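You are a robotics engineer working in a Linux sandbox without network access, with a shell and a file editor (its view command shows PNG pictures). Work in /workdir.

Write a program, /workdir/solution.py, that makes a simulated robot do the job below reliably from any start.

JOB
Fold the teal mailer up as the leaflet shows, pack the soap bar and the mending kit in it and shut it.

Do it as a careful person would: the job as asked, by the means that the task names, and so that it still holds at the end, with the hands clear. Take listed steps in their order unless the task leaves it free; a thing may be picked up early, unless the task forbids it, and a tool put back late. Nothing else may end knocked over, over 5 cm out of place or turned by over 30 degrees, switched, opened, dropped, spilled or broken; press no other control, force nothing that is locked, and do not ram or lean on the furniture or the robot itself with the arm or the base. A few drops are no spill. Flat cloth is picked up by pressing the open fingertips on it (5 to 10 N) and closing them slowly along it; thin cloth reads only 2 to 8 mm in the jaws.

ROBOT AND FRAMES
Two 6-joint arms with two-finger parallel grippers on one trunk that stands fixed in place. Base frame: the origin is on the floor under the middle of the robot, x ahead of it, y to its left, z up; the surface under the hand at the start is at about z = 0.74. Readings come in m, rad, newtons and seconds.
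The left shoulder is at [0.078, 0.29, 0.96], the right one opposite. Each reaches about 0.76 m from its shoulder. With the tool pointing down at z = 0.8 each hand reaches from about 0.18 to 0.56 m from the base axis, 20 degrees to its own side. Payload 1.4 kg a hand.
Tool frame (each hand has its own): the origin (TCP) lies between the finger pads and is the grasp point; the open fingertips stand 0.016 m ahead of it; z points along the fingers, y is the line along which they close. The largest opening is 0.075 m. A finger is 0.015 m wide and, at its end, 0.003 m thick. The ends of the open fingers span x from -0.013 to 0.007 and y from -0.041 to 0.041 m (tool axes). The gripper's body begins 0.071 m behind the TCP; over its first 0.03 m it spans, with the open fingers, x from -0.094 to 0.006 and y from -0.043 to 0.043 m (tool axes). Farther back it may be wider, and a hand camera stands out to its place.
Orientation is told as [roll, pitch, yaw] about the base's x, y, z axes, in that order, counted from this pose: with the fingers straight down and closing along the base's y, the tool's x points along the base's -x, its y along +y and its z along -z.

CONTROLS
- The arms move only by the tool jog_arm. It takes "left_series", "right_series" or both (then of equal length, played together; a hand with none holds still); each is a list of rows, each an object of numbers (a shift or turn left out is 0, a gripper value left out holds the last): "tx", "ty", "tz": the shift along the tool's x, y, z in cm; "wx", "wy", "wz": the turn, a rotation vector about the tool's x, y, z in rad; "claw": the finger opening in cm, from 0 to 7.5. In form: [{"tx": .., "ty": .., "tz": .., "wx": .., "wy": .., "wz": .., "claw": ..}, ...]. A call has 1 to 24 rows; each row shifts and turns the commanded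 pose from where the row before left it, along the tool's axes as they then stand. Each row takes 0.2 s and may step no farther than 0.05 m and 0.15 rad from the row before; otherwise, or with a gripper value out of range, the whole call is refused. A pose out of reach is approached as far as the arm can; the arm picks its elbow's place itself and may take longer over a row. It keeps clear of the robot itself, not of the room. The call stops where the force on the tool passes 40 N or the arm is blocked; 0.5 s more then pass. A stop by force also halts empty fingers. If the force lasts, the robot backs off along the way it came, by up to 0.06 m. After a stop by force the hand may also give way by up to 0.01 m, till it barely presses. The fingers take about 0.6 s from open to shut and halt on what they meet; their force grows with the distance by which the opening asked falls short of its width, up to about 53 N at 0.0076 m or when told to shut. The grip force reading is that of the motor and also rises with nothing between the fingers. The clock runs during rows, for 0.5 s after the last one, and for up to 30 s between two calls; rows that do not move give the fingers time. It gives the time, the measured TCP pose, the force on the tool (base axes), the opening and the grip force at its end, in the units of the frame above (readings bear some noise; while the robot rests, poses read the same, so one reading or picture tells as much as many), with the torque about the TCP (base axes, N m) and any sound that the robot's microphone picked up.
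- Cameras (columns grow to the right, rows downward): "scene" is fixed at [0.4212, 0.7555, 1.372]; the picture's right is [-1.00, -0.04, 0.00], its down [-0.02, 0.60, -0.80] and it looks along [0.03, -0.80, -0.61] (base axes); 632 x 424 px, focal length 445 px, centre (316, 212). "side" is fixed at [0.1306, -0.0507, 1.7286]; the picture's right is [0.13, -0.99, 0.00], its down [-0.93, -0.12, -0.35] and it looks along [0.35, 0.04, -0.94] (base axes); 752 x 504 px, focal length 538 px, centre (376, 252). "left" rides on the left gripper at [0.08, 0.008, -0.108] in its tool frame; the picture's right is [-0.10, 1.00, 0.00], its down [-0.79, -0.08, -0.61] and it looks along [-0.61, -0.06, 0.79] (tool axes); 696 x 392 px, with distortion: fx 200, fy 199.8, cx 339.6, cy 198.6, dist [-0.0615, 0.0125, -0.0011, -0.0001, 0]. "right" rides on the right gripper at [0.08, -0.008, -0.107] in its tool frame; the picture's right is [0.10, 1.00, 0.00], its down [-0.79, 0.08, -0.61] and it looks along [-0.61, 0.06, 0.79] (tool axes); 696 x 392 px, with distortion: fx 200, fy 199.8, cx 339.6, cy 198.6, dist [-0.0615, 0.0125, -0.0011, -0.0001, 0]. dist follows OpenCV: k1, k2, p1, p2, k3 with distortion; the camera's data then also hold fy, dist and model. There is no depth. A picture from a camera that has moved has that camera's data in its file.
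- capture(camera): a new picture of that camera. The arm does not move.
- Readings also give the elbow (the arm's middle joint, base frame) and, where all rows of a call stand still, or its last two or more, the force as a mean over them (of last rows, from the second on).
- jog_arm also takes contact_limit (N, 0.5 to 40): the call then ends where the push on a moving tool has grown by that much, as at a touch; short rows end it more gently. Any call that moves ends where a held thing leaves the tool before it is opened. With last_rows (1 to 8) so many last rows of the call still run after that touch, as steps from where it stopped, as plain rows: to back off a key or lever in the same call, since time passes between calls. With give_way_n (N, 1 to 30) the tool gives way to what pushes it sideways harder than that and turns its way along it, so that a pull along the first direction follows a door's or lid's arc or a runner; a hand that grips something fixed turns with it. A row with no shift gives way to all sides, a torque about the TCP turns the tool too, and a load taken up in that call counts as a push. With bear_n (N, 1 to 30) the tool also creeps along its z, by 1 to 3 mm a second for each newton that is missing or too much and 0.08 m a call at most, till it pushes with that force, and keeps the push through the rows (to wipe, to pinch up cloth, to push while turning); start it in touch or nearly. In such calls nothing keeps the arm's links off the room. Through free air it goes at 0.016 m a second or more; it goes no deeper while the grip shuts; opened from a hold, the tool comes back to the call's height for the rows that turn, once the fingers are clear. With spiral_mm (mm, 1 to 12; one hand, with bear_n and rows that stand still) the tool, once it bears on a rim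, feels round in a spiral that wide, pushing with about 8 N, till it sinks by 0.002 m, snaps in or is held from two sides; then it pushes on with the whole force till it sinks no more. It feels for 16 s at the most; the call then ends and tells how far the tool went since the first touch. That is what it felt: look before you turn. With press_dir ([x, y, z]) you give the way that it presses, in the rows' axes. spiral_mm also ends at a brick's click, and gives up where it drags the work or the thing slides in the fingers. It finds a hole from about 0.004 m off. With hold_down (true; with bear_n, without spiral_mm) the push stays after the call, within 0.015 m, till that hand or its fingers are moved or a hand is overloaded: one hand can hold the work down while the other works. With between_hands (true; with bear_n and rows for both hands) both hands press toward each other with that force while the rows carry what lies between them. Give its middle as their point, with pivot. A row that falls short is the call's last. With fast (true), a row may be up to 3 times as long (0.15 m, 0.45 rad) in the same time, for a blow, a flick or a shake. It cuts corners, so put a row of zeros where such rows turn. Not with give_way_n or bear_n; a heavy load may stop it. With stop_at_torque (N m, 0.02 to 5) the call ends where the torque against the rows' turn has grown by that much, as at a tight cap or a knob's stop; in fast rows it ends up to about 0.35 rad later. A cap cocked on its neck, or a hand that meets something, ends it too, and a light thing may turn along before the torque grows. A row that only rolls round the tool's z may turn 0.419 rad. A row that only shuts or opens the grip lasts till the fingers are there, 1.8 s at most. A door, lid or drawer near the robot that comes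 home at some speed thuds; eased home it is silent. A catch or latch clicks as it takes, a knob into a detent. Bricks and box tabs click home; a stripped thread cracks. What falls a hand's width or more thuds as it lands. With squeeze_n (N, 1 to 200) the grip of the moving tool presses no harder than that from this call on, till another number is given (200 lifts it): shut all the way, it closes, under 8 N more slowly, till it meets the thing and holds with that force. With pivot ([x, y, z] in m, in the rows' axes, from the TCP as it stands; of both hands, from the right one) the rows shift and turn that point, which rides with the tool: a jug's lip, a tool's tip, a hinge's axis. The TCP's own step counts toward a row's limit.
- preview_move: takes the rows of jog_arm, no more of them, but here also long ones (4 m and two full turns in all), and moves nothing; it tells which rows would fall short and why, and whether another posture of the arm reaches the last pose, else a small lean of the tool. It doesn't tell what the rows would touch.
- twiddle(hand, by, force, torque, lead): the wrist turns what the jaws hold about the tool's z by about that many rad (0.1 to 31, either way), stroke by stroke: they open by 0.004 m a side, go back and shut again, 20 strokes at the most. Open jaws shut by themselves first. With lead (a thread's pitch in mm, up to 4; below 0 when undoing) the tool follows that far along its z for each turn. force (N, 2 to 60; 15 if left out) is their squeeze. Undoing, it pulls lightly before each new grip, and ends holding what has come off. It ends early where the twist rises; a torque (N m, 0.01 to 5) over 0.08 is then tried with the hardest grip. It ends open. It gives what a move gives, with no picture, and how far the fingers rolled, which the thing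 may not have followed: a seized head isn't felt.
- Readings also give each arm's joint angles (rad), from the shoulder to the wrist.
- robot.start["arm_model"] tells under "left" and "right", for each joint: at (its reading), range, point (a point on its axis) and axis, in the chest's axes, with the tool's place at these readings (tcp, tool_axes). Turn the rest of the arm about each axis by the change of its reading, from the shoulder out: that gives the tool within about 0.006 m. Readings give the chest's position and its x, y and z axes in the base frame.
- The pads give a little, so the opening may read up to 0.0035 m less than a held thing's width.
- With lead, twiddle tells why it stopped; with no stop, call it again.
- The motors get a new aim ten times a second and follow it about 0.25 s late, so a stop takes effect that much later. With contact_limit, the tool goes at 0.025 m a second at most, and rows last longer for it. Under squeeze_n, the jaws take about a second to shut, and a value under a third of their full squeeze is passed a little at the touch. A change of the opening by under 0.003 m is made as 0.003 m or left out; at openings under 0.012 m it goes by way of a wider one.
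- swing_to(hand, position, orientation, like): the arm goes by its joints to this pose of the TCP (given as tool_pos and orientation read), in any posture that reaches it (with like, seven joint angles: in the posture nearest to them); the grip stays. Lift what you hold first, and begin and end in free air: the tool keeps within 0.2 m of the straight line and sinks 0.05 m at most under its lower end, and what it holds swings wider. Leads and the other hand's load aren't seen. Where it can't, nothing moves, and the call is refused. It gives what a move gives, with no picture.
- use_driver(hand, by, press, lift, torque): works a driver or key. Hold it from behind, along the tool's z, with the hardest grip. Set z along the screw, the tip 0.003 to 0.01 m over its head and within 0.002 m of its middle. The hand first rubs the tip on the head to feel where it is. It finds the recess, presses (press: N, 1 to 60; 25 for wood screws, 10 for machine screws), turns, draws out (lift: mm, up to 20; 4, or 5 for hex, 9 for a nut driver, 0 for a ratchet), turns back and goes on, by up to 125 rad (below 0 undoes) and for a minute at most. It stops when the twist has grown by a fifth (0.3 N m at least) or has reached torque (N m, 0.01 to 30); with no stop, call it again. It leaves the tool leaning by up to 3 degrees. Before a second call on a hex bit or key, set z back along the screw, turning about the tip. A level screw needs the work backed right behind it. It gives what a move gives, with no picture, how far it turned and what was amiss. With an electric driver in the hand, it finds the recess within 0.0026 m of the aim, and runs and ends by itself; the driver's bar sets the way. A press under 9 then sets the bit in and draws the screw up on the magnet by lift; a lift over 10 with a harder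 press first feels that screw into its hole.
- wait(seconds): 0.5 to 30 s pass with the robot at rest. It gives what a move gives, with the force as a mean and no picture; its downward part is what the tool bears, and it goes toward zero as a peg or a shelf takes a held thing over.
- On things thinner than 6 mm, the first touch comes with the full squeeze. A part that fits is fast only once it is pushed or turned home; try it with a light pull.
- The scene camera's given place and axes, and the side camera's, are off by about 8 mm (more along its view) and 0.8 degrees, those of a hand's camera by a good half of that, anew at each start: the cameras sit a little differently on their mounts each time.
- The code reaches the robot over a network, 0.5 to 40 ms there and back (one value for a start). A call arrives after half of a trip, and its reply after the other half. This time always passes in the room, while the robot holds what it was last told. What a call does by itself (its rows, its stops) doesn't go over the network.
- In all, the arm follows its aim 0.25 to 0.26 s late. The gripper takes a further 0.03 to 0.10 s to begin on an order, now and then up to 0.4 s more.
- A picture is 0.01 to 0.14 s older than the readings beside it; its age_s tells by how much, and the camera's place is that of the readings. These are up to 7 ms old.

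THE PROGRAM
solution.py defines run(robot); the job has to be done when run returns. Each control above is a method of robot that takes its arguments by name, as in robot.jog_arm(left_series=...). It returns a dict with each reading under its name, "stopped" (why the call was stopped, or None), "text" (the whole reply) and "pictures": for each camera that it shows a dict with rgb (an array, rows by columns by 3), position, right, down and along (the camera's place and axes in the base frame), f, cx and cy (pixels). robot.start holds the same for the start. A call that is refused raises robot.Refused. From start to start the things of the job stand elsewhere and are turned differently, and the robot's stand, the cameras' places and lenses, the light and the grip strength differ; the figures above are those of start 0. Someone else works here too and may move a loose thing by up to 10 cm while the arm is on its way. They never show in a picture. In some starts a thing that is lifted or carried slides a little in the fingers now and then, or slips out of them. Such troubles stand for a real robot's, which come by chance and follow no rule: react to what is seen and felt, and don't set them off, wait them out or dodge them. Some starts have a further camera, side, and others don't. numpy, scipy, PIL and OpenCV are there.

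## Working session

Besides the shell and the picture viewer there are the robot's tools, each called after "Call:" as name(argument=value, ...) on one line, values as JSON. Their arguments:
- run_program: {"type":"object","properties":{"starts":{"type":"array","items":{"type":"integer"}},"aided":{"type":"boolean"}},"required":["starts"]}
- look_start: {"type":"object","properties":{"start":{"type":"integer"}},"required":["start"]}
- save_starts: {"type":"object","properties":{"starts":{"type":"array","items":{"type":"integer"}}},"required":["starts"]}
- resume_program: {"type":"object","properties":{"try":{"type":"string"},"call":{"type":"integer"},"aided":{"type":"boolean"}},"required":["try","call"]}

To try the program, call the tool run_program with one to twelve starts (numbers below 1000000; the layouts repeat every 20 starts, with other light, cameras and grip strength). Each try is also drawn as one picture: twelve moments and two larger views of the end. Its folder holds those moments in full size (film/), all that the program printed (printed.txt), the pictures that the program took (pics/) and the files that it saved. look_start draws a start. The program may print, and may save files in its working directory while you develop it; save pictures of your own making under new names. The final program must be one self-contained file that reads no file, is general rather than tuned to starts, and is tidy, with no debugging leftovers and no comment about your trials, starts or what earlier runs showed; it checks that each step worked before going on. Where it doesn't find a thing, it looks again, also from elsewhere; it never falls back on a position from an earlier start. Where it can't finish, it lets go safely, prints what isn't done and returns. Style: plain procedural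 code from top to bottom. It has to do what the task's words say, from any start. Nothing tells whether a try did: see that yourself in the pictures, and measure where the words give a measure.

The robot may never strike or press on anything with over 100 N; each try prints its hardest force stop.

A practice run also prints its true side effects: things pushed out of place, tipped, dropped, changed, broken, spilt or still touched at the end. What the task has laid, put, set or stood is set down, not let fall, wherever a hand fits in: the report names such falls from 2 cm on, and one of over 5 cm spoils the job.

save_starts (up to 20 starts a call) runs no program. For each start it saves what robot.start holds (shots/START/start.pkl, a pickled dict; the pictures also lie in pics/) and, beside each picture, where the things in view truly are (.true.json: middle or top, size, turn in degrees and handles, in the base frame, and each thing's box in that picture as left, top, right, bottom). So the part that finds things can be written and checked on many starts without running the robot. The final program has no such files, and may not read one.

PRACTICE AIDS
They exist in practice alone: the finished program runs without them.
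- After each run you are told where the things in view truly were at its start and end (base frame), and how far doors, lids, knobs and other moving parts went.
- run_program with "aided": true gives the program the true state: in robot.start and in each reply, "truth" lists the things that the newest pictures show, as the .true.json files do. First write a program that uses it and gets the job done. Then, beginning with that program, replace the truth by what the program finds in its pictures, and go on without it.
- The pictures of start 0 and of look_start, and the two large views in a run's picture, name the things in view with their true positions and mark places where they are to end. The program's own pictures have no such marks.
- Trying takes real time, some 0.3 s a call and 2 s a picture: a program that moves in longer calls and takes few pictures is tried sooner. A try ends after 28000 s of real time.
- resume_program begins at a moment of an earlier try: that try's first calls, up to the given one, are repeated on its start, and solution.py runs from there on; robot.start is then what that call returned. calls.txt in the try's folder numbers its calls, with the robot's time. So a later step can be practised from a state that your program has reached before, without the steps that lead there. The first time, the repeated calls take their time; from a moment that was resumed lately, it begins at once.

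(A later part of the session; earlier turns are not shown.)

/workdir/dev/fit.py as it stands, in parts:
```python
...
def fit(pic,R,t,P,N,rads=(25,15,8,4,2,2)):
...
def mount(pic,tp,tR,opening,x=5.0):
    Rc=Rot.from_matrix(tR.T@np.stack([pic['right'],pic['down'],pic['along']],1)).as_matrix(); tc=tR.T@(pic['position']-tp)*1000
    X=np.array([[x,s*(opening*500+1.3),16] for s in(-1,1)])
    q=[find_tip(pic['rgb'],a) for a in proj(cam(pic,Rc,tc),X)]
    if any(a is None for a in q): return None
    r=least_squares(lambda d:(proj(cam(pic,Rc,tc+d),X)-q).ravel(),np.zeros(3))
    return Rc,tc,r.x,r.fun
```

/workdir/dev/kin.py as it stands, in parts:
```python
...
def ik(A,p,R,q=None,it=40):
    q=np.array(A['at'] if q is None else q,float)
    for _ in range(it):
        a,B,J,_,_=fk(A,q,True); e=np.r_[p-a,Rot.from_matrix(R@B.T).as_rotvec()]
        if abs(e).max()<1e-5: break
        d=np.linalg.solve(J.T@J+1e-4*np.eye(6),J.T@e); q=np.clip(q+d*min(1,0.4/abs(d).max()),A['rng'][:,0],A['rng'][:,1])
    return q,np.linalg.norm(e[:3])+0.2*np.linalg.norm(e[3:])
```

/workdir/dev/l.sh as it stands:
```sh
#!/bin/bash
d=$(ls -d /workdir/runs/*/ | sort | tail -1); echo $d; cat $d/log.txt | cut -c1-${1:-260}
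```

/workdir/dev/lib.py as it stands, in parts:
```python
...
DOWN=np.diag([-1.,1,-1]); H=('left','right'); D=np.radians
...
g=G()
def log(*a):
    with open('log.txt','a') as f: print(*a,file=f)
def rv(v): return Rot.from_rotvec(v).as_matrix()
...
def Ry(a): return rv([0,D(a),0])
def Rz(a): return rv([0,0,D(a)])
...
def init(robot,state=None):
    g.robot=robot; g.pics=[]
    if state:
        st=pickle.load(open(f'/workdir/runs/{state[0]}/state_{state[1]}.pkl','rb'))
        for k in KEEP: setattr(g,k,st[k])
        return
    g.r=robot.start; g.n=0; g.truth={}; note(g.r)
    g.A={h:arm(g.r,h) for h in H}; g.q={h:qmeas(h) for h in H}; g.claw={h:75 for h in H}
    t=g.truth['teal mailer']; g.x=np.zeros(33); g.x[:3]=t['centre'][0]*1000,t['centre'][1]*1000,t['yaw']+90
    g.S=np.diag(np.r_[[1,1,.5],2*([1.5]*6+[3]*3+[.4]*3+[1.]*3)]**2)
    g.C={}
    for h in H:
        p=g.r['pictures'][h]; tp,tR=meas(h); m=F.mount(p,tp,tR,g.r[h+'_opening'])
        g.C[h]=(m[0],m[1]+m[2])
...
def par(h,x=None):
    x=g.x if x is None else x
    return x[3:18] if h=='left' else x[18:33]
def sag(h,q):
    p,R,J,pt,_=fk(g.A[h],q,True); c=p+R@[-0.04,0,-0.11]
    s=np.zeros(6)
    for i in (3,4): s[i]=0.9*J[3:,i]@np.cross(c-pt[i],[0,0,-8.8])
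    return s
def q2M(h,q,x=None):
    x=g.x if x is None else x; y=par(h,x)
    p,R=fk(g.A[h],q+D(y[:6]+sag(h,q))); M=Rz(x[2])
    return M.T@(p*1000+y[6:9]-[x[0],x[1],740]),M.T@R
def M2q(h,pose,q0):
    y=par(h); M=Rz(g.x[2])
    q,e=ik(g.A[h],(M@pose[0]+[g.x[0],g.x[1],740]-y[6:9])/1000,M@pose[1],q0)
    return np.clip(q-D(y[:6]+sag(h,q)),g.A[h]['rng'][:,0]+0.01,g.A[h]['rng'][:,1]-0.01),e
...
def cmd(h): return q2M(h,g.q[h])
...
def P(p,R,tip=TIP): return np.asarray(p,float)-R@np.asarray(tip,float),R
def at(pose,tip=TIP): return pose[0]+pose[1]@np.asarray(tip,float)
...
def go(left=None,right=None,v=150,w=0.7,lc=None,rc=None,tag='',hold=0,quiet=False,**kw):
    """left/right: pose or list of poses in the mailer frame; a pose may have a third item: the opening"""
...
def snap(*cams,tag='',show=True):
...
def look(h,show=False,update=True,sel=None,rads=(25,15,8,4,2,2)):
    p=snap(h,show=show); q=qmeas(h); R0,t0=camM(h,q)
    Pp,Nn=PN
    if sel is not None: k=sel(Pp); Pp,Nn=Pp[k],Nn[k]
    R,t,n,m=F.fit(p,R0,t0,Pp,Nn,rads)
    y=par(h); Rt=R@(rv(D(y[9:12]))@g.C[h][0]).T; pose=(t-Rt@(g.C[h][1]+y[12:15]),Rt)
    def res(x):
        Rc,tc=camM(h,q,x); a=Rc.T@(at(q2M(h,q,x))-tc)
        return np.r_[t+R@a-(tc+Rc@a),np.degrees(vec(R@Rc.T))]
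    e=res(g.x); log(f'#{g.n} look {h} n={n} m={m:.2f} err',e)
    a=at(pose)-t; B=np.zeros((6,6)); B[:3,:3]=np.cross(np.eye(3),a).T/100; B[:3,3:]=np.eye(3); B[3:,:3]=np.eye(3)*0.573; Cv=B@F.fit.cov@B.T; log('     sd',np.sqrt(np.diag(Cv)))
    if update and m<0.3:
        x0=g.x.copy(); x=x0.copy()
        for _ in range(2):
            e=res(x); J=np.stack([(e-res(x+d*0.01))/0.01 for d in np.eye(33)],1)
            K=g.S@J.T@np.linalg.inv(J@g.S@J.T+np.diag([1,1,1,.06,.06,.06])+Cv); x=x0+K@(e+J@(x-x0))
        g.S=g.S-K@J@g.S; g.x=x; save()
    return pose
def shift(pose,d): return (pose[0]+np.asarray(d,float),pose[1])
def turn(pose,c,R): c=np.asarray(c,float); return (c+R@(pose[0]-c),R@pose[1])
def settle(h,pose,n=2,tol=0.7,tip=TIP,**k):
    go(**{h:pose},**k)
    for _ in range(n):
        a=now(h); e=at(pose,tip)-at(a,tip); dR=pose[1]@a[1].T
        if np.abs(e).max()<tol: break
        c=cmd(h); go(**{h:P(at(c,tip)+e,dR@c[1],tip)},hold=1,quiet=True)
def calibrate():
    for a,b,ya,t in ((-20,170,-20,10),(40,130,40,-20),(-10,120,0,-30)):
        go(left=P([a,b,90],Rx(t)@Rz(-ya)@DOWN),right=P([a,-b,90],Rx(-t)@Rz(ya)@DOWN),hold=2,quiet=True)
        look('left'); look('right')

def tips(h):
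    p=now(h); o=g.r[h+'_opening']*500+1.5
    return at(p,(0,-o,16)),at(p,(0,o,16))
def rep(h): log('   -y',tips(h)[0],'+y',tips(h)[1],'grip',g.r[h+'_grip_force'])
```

```bash
cd /workdir; python3 - <<'E'
s=open('dev/fit.py').read()
s=s.replace("x=5.0","x=5.3").replace("opening*500+1.3","opening*500+2.4")
open('dev/fit.py','w').write(s)
s=open('dev/lib.py').read()
s=s.replace("np.zeros(33)","np.zeros(37)").replace("np.eye(33)","np.eye(37)")
s=s.replace("2*([1.5]*6+[3]*3+[.4]*3+[1.]*3)","2*([1.2]*6+[5]*3+[.5]*3+[.8]*3+[1.]*2)")
s=s.replace("x[3:18] if h=='left' else x[18:33]","x[3:20] if h=='left' else x[20:37]")
s=s.replace("s[i]=0.9*","s[i]=0.75*")
s=s.replace("""    return M.T@(p*1000+y[6:9]-[x[0],x[1],740]),M.T@R""","""    B=rv(D([y[15],y[16],0])); o=g.A[h]['pt'][0]*1000
    return M.T@(o+B@(p*1000-o)+y[6:9]-[x[0],x[1],740]),M.T@B@R""")
s=s.replace("""    q,e=ik(g.A[h],(M@pose[0]+[g.x[0],g.x[1],740]-y[6:9])/1000,M@pose[1],q0)""","""    B=rv(D([y[15],y[16],0])); o=g.A[h]['pt'][0]*1000
    q,e=ik(g.A[h],(o+B.T@(M@pose[0]+[g.x[0],g.x[1],740]-y[6:9]-o))/1000,B.T@M@pose[1],q0)""")
s=s.replace("np.diag([1,1,1,.06,.06,.06])","np.diag([.4,.4,.2,.02,.02,.02])").replace("; log('     sd',np.sqrt(np.diag(Cv)))","")
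s=s.replace("((-20,170,-20,10),(40,130,40,-20),(-10,120,0,-30))","((-40,190,-20,10),(50,140,70,-20),(-10,120,0,-30),(20,170,-50,0))")
s=s.replace("o=g.r[h+'_opening']*500+1.5","o=g.r[h+'_opening']*500+2")
open('dev/lib.py','w').write(s)
E
cat > solution.py <<'E'
import sys; sys.path.insert(0,'/workdir/dev')
from lib import *
def run(robot):
    init(robot); calibrate()
    h='right'
    go(left=P([0,250,120],DOWN),right=P([0,-100,60],Rz(60)@DOWN))
    R=Rz(90)@DOWN
    inn=(0,-39.5,16); out=(0,39.5,16)
    settle(h,P([-47,-40,12],R,inn),tip=inn,rc=75,hold=1); rep(h)
    p=look(h,show=True); log(at(p,inn),at(p,out))
    c=turn(cmd(h),tips(h)[0],Ry(-1))
    go(right=shift(c,[-2,0,-21]),v=30); rep(h)
    for k in range(3):
        a,b=tips(h); d=np.degrees((b[2]-a[2]+1.8)/78)
        if abs(d)<0.3: break
        go(right=turn(cmd(h),a,Ry(-d)),hold=1); rep(h)
    p=look(h,show=True,update=False); log(at(p,inn),at(p,out))
    go(right=shift(cmd(h),[3,0,0]),rc=30,hold=8,squeeze_n=4); rep(h); snap(h)
    c=cmd(h)
    for a in (6,12,20):
        go(right=turn(c,[-50,0,3],Ry(a)),w=0.15); rep(h); snap(h)
    snap('scene')
E
```

```text
(no output)
```

Call:
run_program(starts=[0], aided=true)

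```text
start 0: the program ran to its end; ended at 32 s after 31 calls; force stops 0; side effects: mailer is still touched; picture: runs/008_start0/film.png
truly, at the start (base frame, m): teal mailer middle [0.369, -0.019, 0.741], turned -100.0 degrees; soap bar middle [0.449, 0.33, 0.749], turned 41.0 degrees; teal mailer inside top [0.373, -0.02, 0.743], turned -100.0 degrees; mending kit middle [0.491, -0.334, 0.749], turned -180.0 degrees; teal mailer right outer wall middle [0.347, -0.137, 0.741], turned to -0.0 degrees (shut 90.0, open 0.0); teal mailer right front ear middle [0.266, -0.111, 0.741], turned to -0.0 degrees (shut 90.0, open 0.0); teal mailer right wall top middle [0.341, -0.171, 0.741], turned to 0.0 degrees (shut 90.0, open 0.0); teal mailer right inner wall middle [0.335, -0.205, 0.741], turned to 0.0 degrees (shut 90.0, open 0.0); teal mailer left front ear middle [0.306, 0.103, 0.741], turned to -0.0 degrees (shut 90.0, open 0.0); teal mailer right back ear middle [0.432, -0.141, 0.741], turned to 0.0 degrees (shut 90.0, open 0.0); teal mailer front wall middle [0.285, -0.004, 0.741], turned to 0.0 degrees (shut 90.0, open 0.0); teal mailer left wall top middle [0.397, 0.133, 0.741], turned to 0.0 degrees (shut 90.0, open 0.0); teal mailer left outer wall middle [0.391, 0.099, 0.741], turned to -0.0 degrees (shut 90.0, open 0.0); teal mailer left inner wall middle [0.403, 0.167, 0.741], turned to 0.0 degrees (shut 90.0, open 0.0); teal mailer back wall middle [0.453, -0.035, 0.741], turned to -0.0 degrees (shut 90.0, open 0.0); teal mailer right lid wing middle [0.518, -0.148, 0.741], turned to 0.0 degrees (shut 90.0, open 0.0)
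truly, at the end (base frame, m): teal mailer middle [0.359, -0.017, 0.742], turned -101.0 degrees; soap bar middle [0.449, 0.33, 0.749], turned 41.0 degrees; teal mailer inside top [0.363, -0.018, 0.743], turned -101.0 degrees; mending kit middle [0.491, -0.334, 0.749], turned -180.0 degrees; teal mailer front wall middle [0.275, -0.001, 0.742], turned to 0.4 degrees (shut 90.0, open 0.0); teal mailer right front ear middle [0.255, -0.107, 0.742], turned to 0.0 degrees (shut 90.0, open 0.0); teal mailer right outer wall middle [0.335, -0.135, 0.742], turned to 0.0 degrees (shut 90.0, open 0.0); teal mailer right wall top middle [0.328, -0.169, 0.742], turned to -0.0 degrees (shut 90.0, open 0.0); teal mailer left inner wall middle [0.395, 0.168, 0.742], turned to 0.0 degrees (shut 90.0, open 0.0); teal mailer back wall middle [0.443, -0.034, 0.742], turned to -0.0 degrees (shut 90.0, open 0.0); teal mailer left front ear middle [0.297, 0.106, 0.742], turned to 0.0 degrees (shut 90.0, open 0.0); teal mailer right back ear middle [0.42, -0.14, 0.742], turned to 0.0 degrees (shut 90.0, open 0.0); teal mailer left wall top middle [0.389, 0.135, 0.742], turned to 0.0 degrees (shut 90.0, open 0.0); teal mailer right inner wall middle [0.322, -0.203, 0.742], turned to -0.0 degrees (shut 90.0, open 0.0); teal mailer left outer wall middle [0.382, 0.1, 0.742], turned to 0.1 degrees (shut 90.0, open 0.0); teal mailer left back ear middle [0.462, 0.073, 0.742], turned to 0.0 degrees (shut 90.0, open 0.0)
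truly, parts that move: teal mailer right outer wall turns from 90 (shut) to 0 (open) degrees: -0 at the start, -0 to -0 on the way, 0 at the end; teal mailer right front ear turns from 90 (shut) to 0 (open) degrees: -0 at the start, -0 to -0 on the way, 0 at the end; teal mailer right wall top turns from 90 (shut) to 0 (open) degrees: 0 at the start, 0 to 0 on the way, -0 at the end; teal mailer right inner wall turns from 90 (shut) to 0 (open) degrees: 0 at the start, 0 to 0 on the way, -0 at the end; teal mailer left front ear turns from 90 (shut) to 0 (open) degrees: -0 at the start, -0 to -0 on the way, 0 at the end; teal mailer right back ear turns from 90 (shut) to 0 (open) degrees: 0 at the start, 0 to 0 on the way, 0 at the end; teal mailer front wall turns from 90 (shut) to 0 (open) degrees: 0 at the start, 0 to 6.4 on the way, 0.4 at the end; teal mailer left wall top turns from 90 (shut) to 0 (open) degrees: 0 at the start, 0 to 0 on the way, 0 at the end
```

```bash
cd /workdir; dev/l.sh
```

```text
/workdir/runs/008_start0/
#2 look left n=185 m=0.09 err [-1.4 -3.1 -0.  -0.1 -1.2 -1.4]
#3 look right n=153 m=0.08 err [ 2.5 -2.5  0.3 -2.1 -0.7  2.4]
#5 look left n=272 m=0.09 err [ 2.1  2.  -0.6  0.  -1.7  0.2]
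#6 look right n=257 m=0.06 err [ 0.5 -0.5 -0.4  0.4 -0.4 -0.1]
#8 look left n=298 m=0.08 err [ 0.8  0.2 -0.4 -0.  -0.3 -0. ]
#9 look right n=292 m=0.11 err [-0.3  1.1 -0.4  0.   0.   0.1]
#11 look left n=199 m=0.05 err [0.5 1.9 0.8 0.1 0.  0.3]
#12 look right n=193 m=0.06 err [ 0.2 -0.5  1.1 -0.1  0.2 -0.2]
#13 L[ 0.5 248.5 114.3] e[ 0 -2 -6] F[ 1 -1 -1] o75.0 R[ -2.7 -102.6 62.1] e[-3 -3 2] F[-1 -3 1] o75.0 | | b -0,-0,1 y1 t0
#14 R[-85.8 -37. 16.8] e[1 3 5] F[0 0 2] o75.0 | | b -0,-0,1 y1 t0
   -y [-46.4 -40.   10.9] +y [-125.4  -40.5   10.8] grip 0.1
#17 snap right   | b -0,-0,1 y1 t0
#17 look right n=84 m=0.11 err [ 4.2 -4.2 -1.1 -0.3 -0.4 -0.2]
[-42.2 -44.3  10.1] [-121.2  -44.5    9.4]
#18 R[-82. -42.1 0.1] e[ 3 4 15] F[0 0 9] o75.0 | | b -0,0,1 y1 t0
   -y [-42.6 -41.9   1.6] +y [-121.5  -42.4   -1.4] grip 0.0
#19 R[-81.5 -43. 0.1] e[ 3 4 14] F[-1 -1 8] o75.0 | | b -0,0,1 y1 t0
   -y [-42.  -42.8   1.4] +y [-120.9  -43.3   -1.2] grip 0.0
#20 R[-81.4 -43.2 0. ] e[ 4 3 14] F[-2 -2 7] o75.0 | | b -0,0,1 y1 t0
   -y [-41.9 -42.9   1.3] +y [-120.8  -43.4   -1.2] grip 0.1
#21 R[-81.3 -43.2 0.2] e[ 4 3 13] F[-3 -2 6] o75.0 | | b -0,0,1 y1 t0
   -y [-41.9 -43.    1.3] +y [-120.8  -43.4   -0.8] grip 0.0
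#22 snap right   | b -0,0,1 y1 t0
#22 look right n=70 m=0.10 err [-0.5  0.5 -0.1 -0.  -0.6  0.1]
[-42.4 -42.5   1.6] [-121.3  -43.    -1.3]
#23 R[-80.4 -43.3 0.3] e[ 2 3 13] F[-3 -2 7] o72.5 | | b -0,0,1 y1 t0
   -y [-42.2 -43.    1.3] +y [-118.7  -43.7   -0.6] grip 3.2
#24 snap right   | b -0,0,1 y1 t0
#25 R[-80.3 -43.1 4.3] e[ 3 4 14] F[-4 -3 7] o72.5 | F=6 | b -0,0,1 y1 t0
   -y [-42.2 -42.7   1.4] +y [-118.5  -43.5    7.1] grip 2.0
#26 snap right  F=6 | b -0,0,1 y1 t0
#27 R[-74.4 -41.6 5.2] e[11 5 11] F[0 0 4] o29.7 | | b -10,0,2 y-0 t0
   -y [-57.8 -41.3   2.3] +y [-91.  -41.9   8.2] grip 0.1
#28 snap right   | b -10,0,2 y-0 t0
#29 R[-74.6 -41.7 7.8] e[11 5 9] F[ 1 -1 3] o29.4 | | b -10,0,2 y-0 t0
   -y [-58.7 -41.4   2.8] +y [-90.6 -42.   12.7] grip 0.2
#30 snap right   | b -10,0,2 y-0 t0
#31 snap scene   | b -10,0,2 y-0 t0
```

View /workdir/v/m0.png

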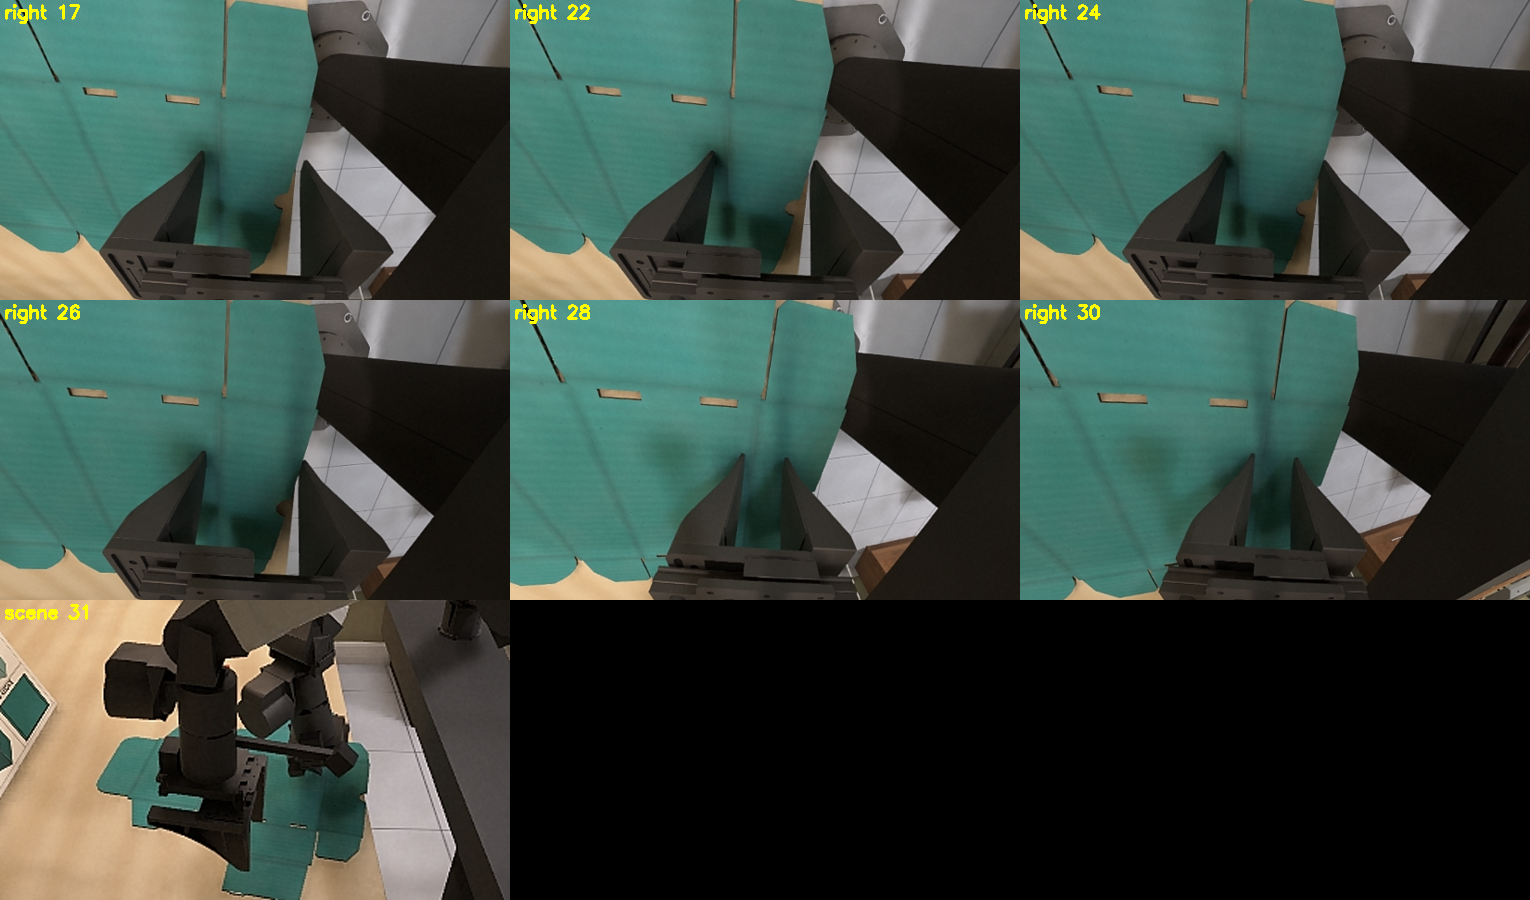

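```bash
cd /workdir; cat > solution.py <<'E'
import sys; sys.path.insert(0,'/workdir/dev')
from lib import *
def run(robot):
    init(robot,('008_start0',22))
    h='right'
    go(right=shift(cmd(h),[1,0,-10]),v=30); rep(h)
    go(right=shift(cmd(h),[2,0,0]),rc=30,hold=5,squeeze_n=9); rep(h)
    c=cmd(h)
    for a in (4,8,12,16,22,28):
        go(right=turn(c,at(c,(0,-38,16)),Ry(a)),w=0.15); rep(h)
        if a>10: snap(h)
    snap('scene')
E
```

```text
(no output)
```

Call:
resume_program(try="008_start0", call=22, aided=true)

```text
start 0: the program ran to its end; ended at 35 s after 13 calls; force stops 0; side effects: mailer is still touched; picture: runs/009_start0/film.png
truly, at the start (base frame, m): teal mailer middle [0.369, -0.019, 0.741], turned -100.0 degrees; soap bar middle [0.449, 0.33, 0.749], turned 41.0 degrees; teal mailer inside top [0.373, -0.02, 0.743], turned -100.0 degrees; mending kit middle [0.491, -0.334, 0.749], turned -180.0 degrees; teal mailer right outer wall middle [0.347, -0.137, 0.741], turned to -0.0 degrees (shut 90.0, open 0.0); teal mailer right front ear middle [0.266, -0.111, 0.741], turned to -0.0 degrees (shut 90.0, open 0.0); teal mailer right wall top middle [0.341, -0.171, 0.741], turned to 0.0 degrees (shut 90.0, open 0.0); teal mailer right inner wall middle [0.335, -0.205, 0.741], turned to 0.0 degrees (shut 90.0, open 0.0); teal mailer left front ear middle [0.306, 0.103, 0.741], turned to -0.0 degrees (shut 90.0, open 0.0); teal mailer right back ear middle [0.432, -0.141, 0.741], turned to 0.0 degrees (shut 90.0, open 0.0); teal mailer front wall middle [0.285, -0.004, 0.741], turned to 0.0 degrees (shut 90.0, open 0.0); teal mailer left wall top middle [0.397, 0.133, 0.741], turned to 0.0 degrees (shut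 90.0, open 0.0); teal mailer left outer wall middle [0.391, 0.099, 0.741], turned to -0.0 degrees (shut 90.0, open 0.0); teal mailer left inner wall middle [0.403, 0.167, 0.741], turned to 0.0 degrees (shut 90.0, open 0.0); teal mailer back wall middle [0.453, -0.035, 0.741], turned to -0.0 degrees (shut 90.0, open 0.0); teal mailer right lid wing middle [0.518, -0.148, 0.741], turned to 0.0 degrees (shut 90.0, open 0.0)
truly, at the end (base frame, m): teal mailer middle [0.364, -0.018, 0.742], turned -101.0 degrees; soap bar middle [0.449, 0.33, 0.749], turned 41.0 degrees; teal mailer inside top [0.368, -0.019, 0.743], turned -101.0 degrees; mending kit middle [0.491, -0.334, 0.749], turned -180.0 degrees; teal mailer front wall middle [0.28, -0.002, 0.742], turned to 1.7 degrees (shut 90.0, open 0.0); teal mailer right front ear middle [0.261, -0.109, 0.742], turned to 0.0 degrees (shut 90.0, open 0.0); teal mailer right outer wall middle [0.342, -0.136, 0.742], turned to 0.0 degrees (shut 90.0, open 0.0); teal mailer right wall top middle [0.336, -0.17, 0.742], turned to -0.0 degrees (shut 90.0, open 0.0); teal mailer left inner wall middle [0.399, 0.168, 0.742], turned to -0.0 degrees (shut 90.0, open 0.0); teal mailer back wall middle [0.448, -0.034, 0.742], turned to -0.0 degrees (shut 90.0, open 0.0); teal mailer left front ear middle [0.301, 0.104, 0.742], turned to 0.0 degrees (shut 90.0, open 0.0); teal mailer left wall top middle [0.392, 0.134, 0.742], turned to -0.0 degrees (shut 90.0, open 0.0); teal mailer right back ear middle [0.427, -0.14, 0.742], turned to 0.0 degrees (shut 90.0, open 0.0); teal mailer right inner wall middle [0.329, -0.204, 0.742], turned to -0.0 degrees (shut 90.0, open 0.0); teal mailer left outer wall middle [0.386, 0.1, 0.742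], turned to 0.0 degrees (shut 90.0, open 0.0); teal mailer left back ear middle [0.467, 0.074, 0.742], turned to -0.0 degrees (shut 90.0, open 0.0)
truly, parts that move: teal mailer right outer wall turns from 90 (shut) to 0 (open) degrees: -0 at the start, -0 to -0 on the way, 0 at the end; teal mailer right front ear turns from 90 (shut) to 0 (open) degrees: -0 at the start, -0 to -0 on the way, 0 at the end; teal mailer right wall top turns from 90 (shut) to 0 (open) degrees: 0 at the start, 0 to 0 on the way, -0 at the end; teal mailer right inner wall turns from 90 (shut) to 0 (open) degrees: 0 at the start, 0 to 0 on the way, -0 at the end; teal mailer left front ear turns from 90 (shut) to 0 (open) degrees: -0 at the start, -0 to -0 on the way, 0 at the end; teal mailer right back ear turns from 90 (shut) to 0 (open) degrees: 0 at the start, 0 to 0 on the way, 0 at the end; teal mailer front wall turns from 90 (shut) to 0 (open) degrees: 0 at the start, 0 to 14.2 on the way, 1.7 at the end; teal mailer left wall top turns from 90 (shut) to 0 (open) degrees: 0 at the start, 0 to 0 on the way, -0 at the end
```

```bash
cd /workdir; dev/l.sh
```

```text
/workdir/runs/009_start0/
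#23 R[-81.5 -43.1 -0.6] e[ 3 4 23] F[-5 -3 13] o74.7 | | b -0,0,1 y1 t0
   -y [-42.1 -42.9   0.4] +y [-120.8  -43.3   -1.5] grip 0.1
#24 R[-80.6 -43.2 -0.5] e[ 2 4 23] F[-4 -2 13] o72.0 | | b -0,0,1 y1 t0
   -y [-42.6 -42.9   0.4] +y [-118.6  -43.5   -1.5] grip 12.0
#25 R[-80.7 -42.9 1.9] e[ 2 4 22] F[-5 -1 13] o71.3 | F=5 | b -0,0,1 y1 t0
   -y [-43.1 -42.7   0.4] +y [-118.3  -43.2    3.4] grip 7.8
#26 R[-80.3 -43.1 4.9] e[ 2 4 23] F[-4 -3 12] o71.3 | F=10 | b -0,0,1 y1 t0
   -y [-42.9 -42.8   0.7] +y [-117.8  -43.3    9.1] grip 6.9
#27 R[-79.7 -42.7 7.7] e[ 2 4 23] F[-3 -2 12] o70.8 | F=14 | b -0,0,1 y1 t0
   -y [-42.9 -42.4   0.9] +y [-116.5  -43.    14.4] grip 6.2
#28 snap right  F=14 | b -0,0,1 y1 t0
#29 R[-76.6 -41.5 8.6] e[ 4 5 21] F[-1 1 10] o53.4 | F=2 | b -0,0,2 y1 t0
   -y [-48.9 -41.2   1.2] +y [-104.3  -41.8   16.1] grip 0.1
#30 snap right  F=2 | b -0,0,2 y1 t0
#31 R[-73.6 -40.7 8.6] e[ 6 6 17] F[1 0 5] o31.3 | F=2 | b -5,0,2 y-0 t0
   -y [-57.1 -40.5   2.5] +y [-90.1 -41.   14.8] grip 0.0
#32 snap right  F=2 | b -5,0,2 y-0 t0
#33 R[-72.3 -41. 10.5] e[ 5 6 16] F[-1 -2 7] o31.3 | F=2 | b -5,0,2 y-0 t0
   -y [-56.5 -40.7   2.6] +y [-88.1 -41.2  18.4] grip 0.1
#34 snap right  F=2 | b -5,0,2 y-0 t0
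#35 snap scene  F=2 | b -5,0,2 y-0 t0
```

```bash
cd /workdir; cat > solution.py <<'E'
import sys; sys.path.insert(0,'/workdir/dev')
from lib import *
def run(robot):
    init(robot,('009_start0',27))
    h='right'
    c=cmd(h); piv=at(c,(0,-38,16)); c0=turn(c,piv,Ry(-12))
    go(rc=75,hold=1); go(right=c0,w=0.3); rep(h)
    go(right=c0,hold=10)
    for top in (20,32):
        go(rc=55,hold=5,squeeze_n=9); rep(h)
        for a in np.arange(8,top+1,4 if top<25 else 8):
            go(right=turn(c0,piv,Ry(a)),w=0.2); rep(h)
        snap(h)
        go(rc=75,hold=1); go(right=c0,w=0.3); rep(h)
    snap('scene')
E
```

```text
(no output)
```

Call:
resume_program(try="009_start0", call=5, aided=true)

```text
start 0: the program ran to its end; ended at 33 s after 20 calls; force stops 0; side effects: none; picture: runs/010_start0/film.png
truly, at the start (base frame, m): teal mailer middle [0.369, -0.019, 0.741], turned -100.0 degrees; soap bar middle [0.449, 0.33, 0.749], turned 41.0 degrees; teal mailer inside top [0.373, -0.02, 0.743], turned -100.0 degrees; mending kit middle [0.491, -0.334, 0.749], turned -180.0 degrees; teal mailer right outer wall middle [0.347, -0.137, 0.741], turned to -0.0 degrees (shut 90.0, open 0.0); teal mailer right front ear middle [0.266, -0.111, 0.741], turned to -0.0 degrees (shut 90.0, open 0.0); teal mailer right wall top middle [0.341, -0.171, 0.741], turned to 0.0 degrees (shut 90.0, open 0.0); teal mailer right inner wall middle [0.335, -0.205, 0.741], turned to 0.0 degrees (shut 90.0, open 0.0); teal mailer left front ear middle [0.306, 0.103, 0.741], turned to -0.0 degrees (shut 90.0, open 0.0); teal mailer right back ear middle [0.432, -0.141, 0.741], turned to 0.0 degrees (shut 90.0, open 0.0); teal mailer front wall middle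 [0.285, -0.004, 0.741], turned to 0.0 degrees (shut 90.0, open 0.0); teal mailer left wall top middle [0.397, 0.133, 0.741], turned to 0.0 degrees (shut 90.0, open 0.0); teal mailer left outer wall middle [0.391, 0.099, 0.741], turned to -0.0 degrees (shut 90.0, open 0.0); teal mailer left inner wall middle [0.403, 0.167, 0.741], turned to 0.0 degrees (shut 90.0, open 0.0); teal mailer back wall middle [0.453, -0.035, 0.741], turned to -0.0 degrees (shut 90.0, open 0.0); teal mailer right lid wing middle [0.518, -0.148, 0.741], turned to 0.0 degrees (shut 90.0, open 0.0)
truly, at the end (base frame, m): teal mailer middle [0.369, -0.019, 0.741], turned -100.0 degrees; soap bar middle [0.449, 0.33, 0.749], turned 41.0 degrees; teal mailer inside top [0.373, -0.02, 0.743], turned -100.0 degrees; mending kit middle [0.491, -0.334, 0.749], turned -180.0 degrees; teal mailer right back ear middle [0.432, -0.141, 0.741], turned to 0.0 degrees (shut 90.0, open 0.0); teal mailer right wall top middle [0.341, -0.171, 0.741], turned to 0.0 degrees (shut 90.0, open 0.0); teal mailer right outer wall middle [0.347, -0.137, 0.741], turned to -0.0 degrees (shut 90.0, open 0.0); teal mailer right inner wall middle [0.335, -0.205, 0.741], turned to 0.0 degrees (shut 90.0, open 0.0); teal mailer left back ear middle [0.471, 0.073, 0.741], turned to 0.0 degrees (shut 90.0, open 0.0); teal mailer left wall top middle [0.397, 0.133, 0.741], turned to 0.0 degrees (shut 90.0, open 0.0); teal mailer left outer wall middle [0.391, 0.099, 0.741], turned to -0.0 degrees (shut 90.0, open 0.0); teal mailer left inner wall middle [0.403, 0.167, 0.741], turned to 0.0 degrees (shut 90.0, open 0.0); teal mailer right lid wing middle [0.518, -0.148, 0.741], turned to 0.0 degrees (shut 90.0, open 0.0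); teal mailer left lid wing middle [0.554, 0.049, 0.741], turned to 0.0 degrees (shut 90.0, open 0.0); teal mailer right front ear middle [0.266, -0.111, 0.741], turned to -0.0 degrees (shut 90.0, open 0.0); teal mailer back wall middle [0.453, -0.035, 0.741], turned to -0.0 degrees (shut 90.0, open 0.0)
truly, parts that move: teal mailer right outer wall turns from 90 (shut) to 0 (open) degrees: -0 at the start, -0 to -0 on the way, -0 at the end; teal mailer right front ear turns from 90 (shut) to 0 (open) degrees: -0 at the start, -0 to -0 on the way, -0 at the end; teal mailer right wall top turns from 90 (shut) to 0 (open) degrees: 0 at the start, 0 to 0 on the way, 0 at the end; teal mailer right inner wall turns from 90 (shut) to 0 (open) degrees: 0 at the start, 0 to 0 on the way, 0 at the end; teal mailer left front ear turns from 90 (shut) to 0 (open) degrees: -0 at the start, -0 to -0 on the way, -0 at the end; teal mailer right back ear turns from 90 (shut) to 0 (open) degrees: 0 at the start, 0 to 0 on the way, 0 at the end; teal mailer front wall turns from 90 (shut) to 0 (open) degrees: 0 at the start, 0 to 0 on the way, 0 at the end; teal mailer left wall top turns from 90 (shut) to 0 (open) degrees: 0 at the start, 0 to 0 on the way, 0 at the end
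```

```bash
cd /workdir; dev/l.sh; head -8 runs/009_start0/calls.txt; tail -3 runs/009_start0/calls.txt
```

```text
/workdir/runs/010_start0/
#28 R[ 49.7 -140.6 91.1] e[131 -94 106] F[-2 0 0] o75.0 | | b -0,0,1 y1 t0
#29 R[ 51. -138.1 80.4] e[133 -91 103] F[4 2 1] o75.0 | | b -0,0,1 y1 t0
   -y [  87.3 -153.5   82.9] +y [  14.7 -122.6   77.9] grip 0.1
#30 R[ 50.7 -137.9 80.2] e[133 -91 103] F[ 2 2 -1] o75.0 | | b -0,0,1 y1 t0
#31 R[ 50.1 -138.3 79.7] e[132 -91 103] F[2 0 0] o54.1 | | b -0,0,1 y1 t0
   -y [  76.7 -149.6   81.6] +y [  23.4 -126.9   77.7] grip 0.0
#32 R[ 48.4 -139.8 88. ] e[130 -93 106] F[-3 -1 0] o54.1 | | b -0,0,1 y1 t0
   -y [  75.5 -150.1   86.7] +y [  21.3 -129.5   89.3] grip 0.1
#33 R[ 48.6 -140.8 90.6] e[130 -94 106] F[-5 -1 0] o54.1 | | b -0,0,1 y1 t0
   -y [  75.8 -150.3   87.5] +y [  21.3 -131.3   93.8] grip 0.1
#34 R[ 48.9 -141.8 93.6] e[130 -95 106] F[-5 -1 0] o54.1 | | b -0,0,1 y1 t0
   -y [  76.1 -150.5   88.4] +y [  21.7 -133.    98.8] grip 0.0
#35 R[ 48.8 -142.8 95.5] e[129 -96 106] F[-4 -1 1] o54.1 | | b -0,0,1 y1 t0
   -y [  75.9 -150.7   88.5] +y [  21.7 -135.   102.4] grip 0.1
#36 snap right   | b -0,0,1 y1 t0
#37 R[ 49.2 -143. 95.5] e[129 -96 106] F[-3 0 -1] o75.0 | | b -0,0,1 y1 t0
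#38 R[ 51.2 -138. 80.5] e[134 -91 103] F[5 2 0] o75.0 | | b -0,0,1 y1 t0
   -y [  87.5 -153.4   83. ] +y [  14.9 -122.6   77.9] grip 0.0
#39 R[ 50.9 -138.3 80.1] e[133 -91 103] F[1 0 0] o54.1 | | b -0,0,1 y1 t0
   -y [  77.6 -149.6   82. ] +y [  24.2 -127.    78.1] grip 0.0
#40 R[ 49.4 -140.2 87.6] e[131 -93 105] F[-5 -2 -1] o54.1 | | b -0,0,1 y1 t0
   -y [  76.5 -150.4   86.2] +y [  22.2 -130.1   88.9] grip 0.2
#41 R[ 49.3 -141.8 93.2] e[130 -95 106] F[-3 -1 0] o54.1 | | b -0,0,1 y1 t0
   -y [  76.5 -150.6   88.3] +y [  22.  -133.    98.2] grip 0.0
#42 R[ 49.9 -144.7 98.5] e[129 -98 106] F[-4 -1 -1] o54.1 | | b -0,0,1 y1 t0
   -y [  76.7 -151.7   89.8] +y [  23.2 -137.6  107.2] grip 0.1
#43 R[ 51.1 -146.7 102.8] e[ 128 -100 106] F[-7 -1 0] o54.1 | | b -0,0,1 y1 t0
   -y [  76.9 -151.9   90.5] +y [  25.3 -141.5  115.1] grip 0.0
#44 snap right   | b -0,0,1 y1 t0
#45 R[ 51.2 -146.6 103. ] e[ 128 -100 106] F[-1 0 0] o75.0 | | b -0,0,1 y1 t0
#46 R[ 51.2 -137.8 80.4] e[134 -91 103] F[3 0 0] o75.0 | | b -0,0,1 y1 t0
   -y [  87.5 -153.    83. ] +y [  14.9 -122.5   77.7] grip 0.0
#47 snap scene   | b -0,0,1 y1 t0
1 2.0 s jog_arm
2 2.1 s capture
3 2.3 s capture
4 5.8 s jog_arm
5 5.9 s capture
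6 6.0 s capture
7 9.0 s jog_arm
8 9.0 s capture
33 34.6 s jog_arm
34 34.6 s capture
35 34.7 s capture
```

Call:
resume_program(try="009_start0", call=27, aided=true)

```text
start 0: the program ran to its end; ended at 66 s after 20 calls; force stops 0; side effects: mailer is still touched; picture: runs/011_start0/film.png
truly, at the start (base frame, m): teal mailer middle [0.369, -0.019, 0.741], turned -100.0 degrees; soap bar middle [0.449, 0.33, 0.749], turned 41.0 degrees; teal mailer inside top [0.373, -0.02, 0.743], turned -100.0 degrees; mending kit middle [0.491, -0.334, 0.749], turned -180.0 degrees; teal mailer right outer wall middle [0.347, -0.137, 0.741], turned to -0.0 degrees (shut 90.0, open 0.0); teal mailer right front ear middle [0.266, -0.111, 0.741], turned to -0.0 degrees (shut 90.0, open 0.0); teal mailer right wall top middle [0.341, -0.171, 0.741], turned to 0.0 degrees (shut 90.0, open 0.0); teal mailer right inner wall middle [0.335, -0.205, 0.741], turned to 0.0 degrees (shut 90.0, open 0.0); teal mailer left front ear middle [0.306, 0.103, 0.741], turned to -0.0 degrees (shut 90.0, open 0.0); teal mailer right back ear middle [0.432, -0.141, 0.741], turned to 0.0 degrees (shut 90.0, open 0.0); teal mailer front wall middle [0.285, -0.004, 0.741], turned to 0.0 degrees (shut 90.0, open 0.0); teal mailer left wall top middle [0.397, 0.133, 0.741], turned to 0.0 degrees (shut 90.0, open 0.0); teal mailer left outer wall middle [0.391, 0.099, 0.741], turned to -0.0 degrees (shut 90.0, open 0.0); teal mailer left inner wall middle [0.403, 0.167, 0.741], turned to 0.0 degrees (shut 90.0, open 0.0); teal mailer back wall middle [0.453, -0.035, 0.741], turned to -0.0 degrees (shut 90.0, open 0.0); teal mailer right lid wing middle [0.518,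 -0.148, 0.741], turned to 0.0 degrees (shut 90.0, open 0.0)
truly, at the end (base frame, m): teal mailer middle [0.366, -0.018, 0.741], turned -100.0 degrees; soap bar middle [0.449, 0.33, 0.749], turned 41.0 degrees; teal mailer inside top [0.37, -0.019, 0.743], turned -100.0 degrees; mending kit middle [0.491, -0.334, 0.749], turned -180.0 degrees; teal mailer front wall middle [0.282, -0.003, 0.742], turned to 0.1 degrees (shut 90.0, open 0.0); teal mailer right front ear middle [0.264, -0.11, 0.742], turned to 0.0 degrees (shut 90.0, open 0.0); teal mailer right outer wall middle [0.344, -0.136, 0.742], turned to 0.0 degrees (shut 90.0, open 0.0); teal mailer right wall top middle [0.338, -0.17, 0.742], turned to -0.0 degrees (shut 90.0, open 0.0); teal mailer left inner wall middle [0.4, 0.168, 0.742], turned to -0.0 degrees (shut 90.0, open 0.0); teal mailer left front ear middle [0.303, 0.104, 0.742], turned to 0.0 degrees (shut 90.0, open 0.0); teal mailer left wall top middle [0.394, 0.134, 0.742], turned to -0.0 degrees (shut 90.0, open 0.0); teal mailer right inner wall middle [0.332, -0.204, 0.742], turned to -0.0 degrees (shut 90.0, open 0.0); teal mailer back wall middle [0.45, -0.034, 0.742], turned to -0.0 degrees (shut 90.0, open 0.0); teal mailer right back ear middle [0.429, -0.14, 0.742], turned to 0.0 degrees (shut 90.0, open 0.0); teal mailer left outer wall middle [0.388, 0.1, 0.742], turned to 0.0 degrees (shut 90.0, open 0.0); teal mailer left back ear middle [0.468, 0.074, 0.742], turned to -0.0 degrees (shut 90.0, open 0.0)
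truly, parts that move: teal mailer right outer wall turns from 90 (shut) to 0 (open) degrees: -0 at the start, -0 to 0.1 on the way, 0 at the end; teal mailer right front ear turns from 90 (shut) to 0 (open) degrees: -0 at the start, -0 to -0 on the way, 0 at the end; teal mailer right wall top turns from 90 (shut) to 0 (open) degrees: 0 at the start, 0 to 0 on the way, -0 at the end; teal mailer right inner wall turns from 90 (shut) to 0 (open) degrees: 0 at the start, 0 to 0 on the way, -0 at the end; teal mailer left front ear turns from 90 (shut) to 0 (open) degrees: -0 at the start, -0 to -0 on the way, 0 at the end; teal mailer right back ear turns from 90 (shut) to 0 (open) degrees: 0 at the start, 0 to 0 on the way, 0 at the end; teal mailer front wall turns from 90 (shut) to 0 (open) degrees: 0 at the start, 0 to 14.2 on the way, 0.1 at the end; teal mailer left wall top turns from 90 (shut) to 0 (open) degrees: 0 at the start, 0 to 0 on the way, -0 at the end
```

```bash
cd /workdir; dev/l.sh
```

```text
/workdir/runs/011_start0/
#28 R[-81.4 -42.9 8.4] e[ 0 4 23] F[-4 -2 12] o74.5 | | b -0,0,1 y1 t0
#29 R[-82.2 -43.1 0.7] e[ 0 4 24] F[-2 1 15] o74.5 | | b -0,0,1 y1 t0
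   -y [-43.  -42.8   0.6] +y [-121.5  -43.4    0.8] grip 0.1
#30 R[-82.3 -43. 0.7] e[ 0 4 24] F[-2 2 14] o74.5 | | b -0,0,1 y1 t0
#31 R[-81.1 -43. 0.1] e[ 1 4 23] F[-2 0 13] o70.8 | | b -0,0,1 y1 t0
   -y [-43.7 -42.6   0.6] +y [-118.5  -43.3   -0.3] grip 11.4
#32 R[-75.8 -42.1 4.1] e[ 6 5 22] F[-2 -3 12] o55.4 | | b -2,1,1 y1 t0
   -y [-46.3 -41.8   0.9] +y [-105.4  -42.4    7.3] grip 0.1
#33 R[-75.3 -42.3 6.1] e[ 6 5 21] F[-2 -1 11] o55.4 | | b -2,1,1 y1 t0
   -y [-46.1 -42.    1.1] +y [-104.6  -42.6   11.2] grip 0.1
#34 R[-75. -42. 8.7] e[ 6 5 21] F[-2 -2 10] o55.4 | | b -2,1,1 y1 t0
   -y [-46.2 -41.7   1.4] +y [-103.8  -42.3   16.1] grip 0.0
#35 R[-74.6 -42.1 11. ] e[ 5 5 21] F[-2 -2 11] o55.4 | | b -2,1,1 y1 t0
   -y [-46.4 -41.9   1.7] +y [-102.8  -42.3   20.4] grip 0.1
#36 snap right   | b -2,1,1 y1 t0
#37 R[-82.1 -42.1 14.8] e[-2 5 25] F[-2 0 11] o74.5 | | b -2,1,1 y1 t0
#38 R[-84.2 -42.7 1.4] e[-2 4 24] F[-3 2 15] o74.5 | | b -2,1,1 y1 t0
   -y [-45.  -42.5   1. ] +y [-123.5  -43.     1.8] grip 0.0
#39 R[-83.1 -42.7 0.7] e[-1 4 24] F[-2 2 14] o69.9 | | b -2,1,1 y1 t0
   -y [-46.1 -42.4   0.6] +y [-120.   -43.     0.7] grip 8.9
#40 R[-77.7 -42.2 4.6] e[ 4 5 22] F[-3 -2 13] o55.9 | | b -3,0,1 y1 t0
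   -y [-48.  -41.9   1.2] +y [-107.5  -42.4    7.9] grip 0.0
#41 R[-76.7 -42. 8.5] e[ 4 5 21] F[-1 -1 11] o55.9 | | b -3,0,1 y1 t0
   -y [-47.6 -41.6   1.1] +y [-105.7  -42.3   15.9] grip 0.0
#42 R[-75.5 -42.2 13.6] e[ 3 5 21] F[-1 -1 10] o55.9 | | b -3,0,1 y1 t0
   -y [-47.9 -41.9   1.9] +y [-103.1  -42.5   25.2] grip 0.1
#43 R[-73.7 -42.1 17.9] e[ 3 5 21] F[-1 -1 9] o55.9 | | b -3,0,1 y1 t0
   -y [-48.2 -41.9   2.3] +y [-99.3 -42.4  33.4] grip 0.1
#44 snap right   | b -3,0,1 y1 t0
#45 R[-79.7 -41.8 23.4] e[-3 5 26] F[-2 -1 9] o74.3 | | b -3,0,1 y1 t0
#46 R[-85.9 -42.8 1.2] e[-4 4 24] F[-2 2 16] o74.3 | | b -3,0,1 y1 t0
   -y [-46.8 -42.6   0.7] +y [-125.1  -43.1    1.6] grip 0.0
#47 snap scene   | b -3,0,1 y1 t0
```

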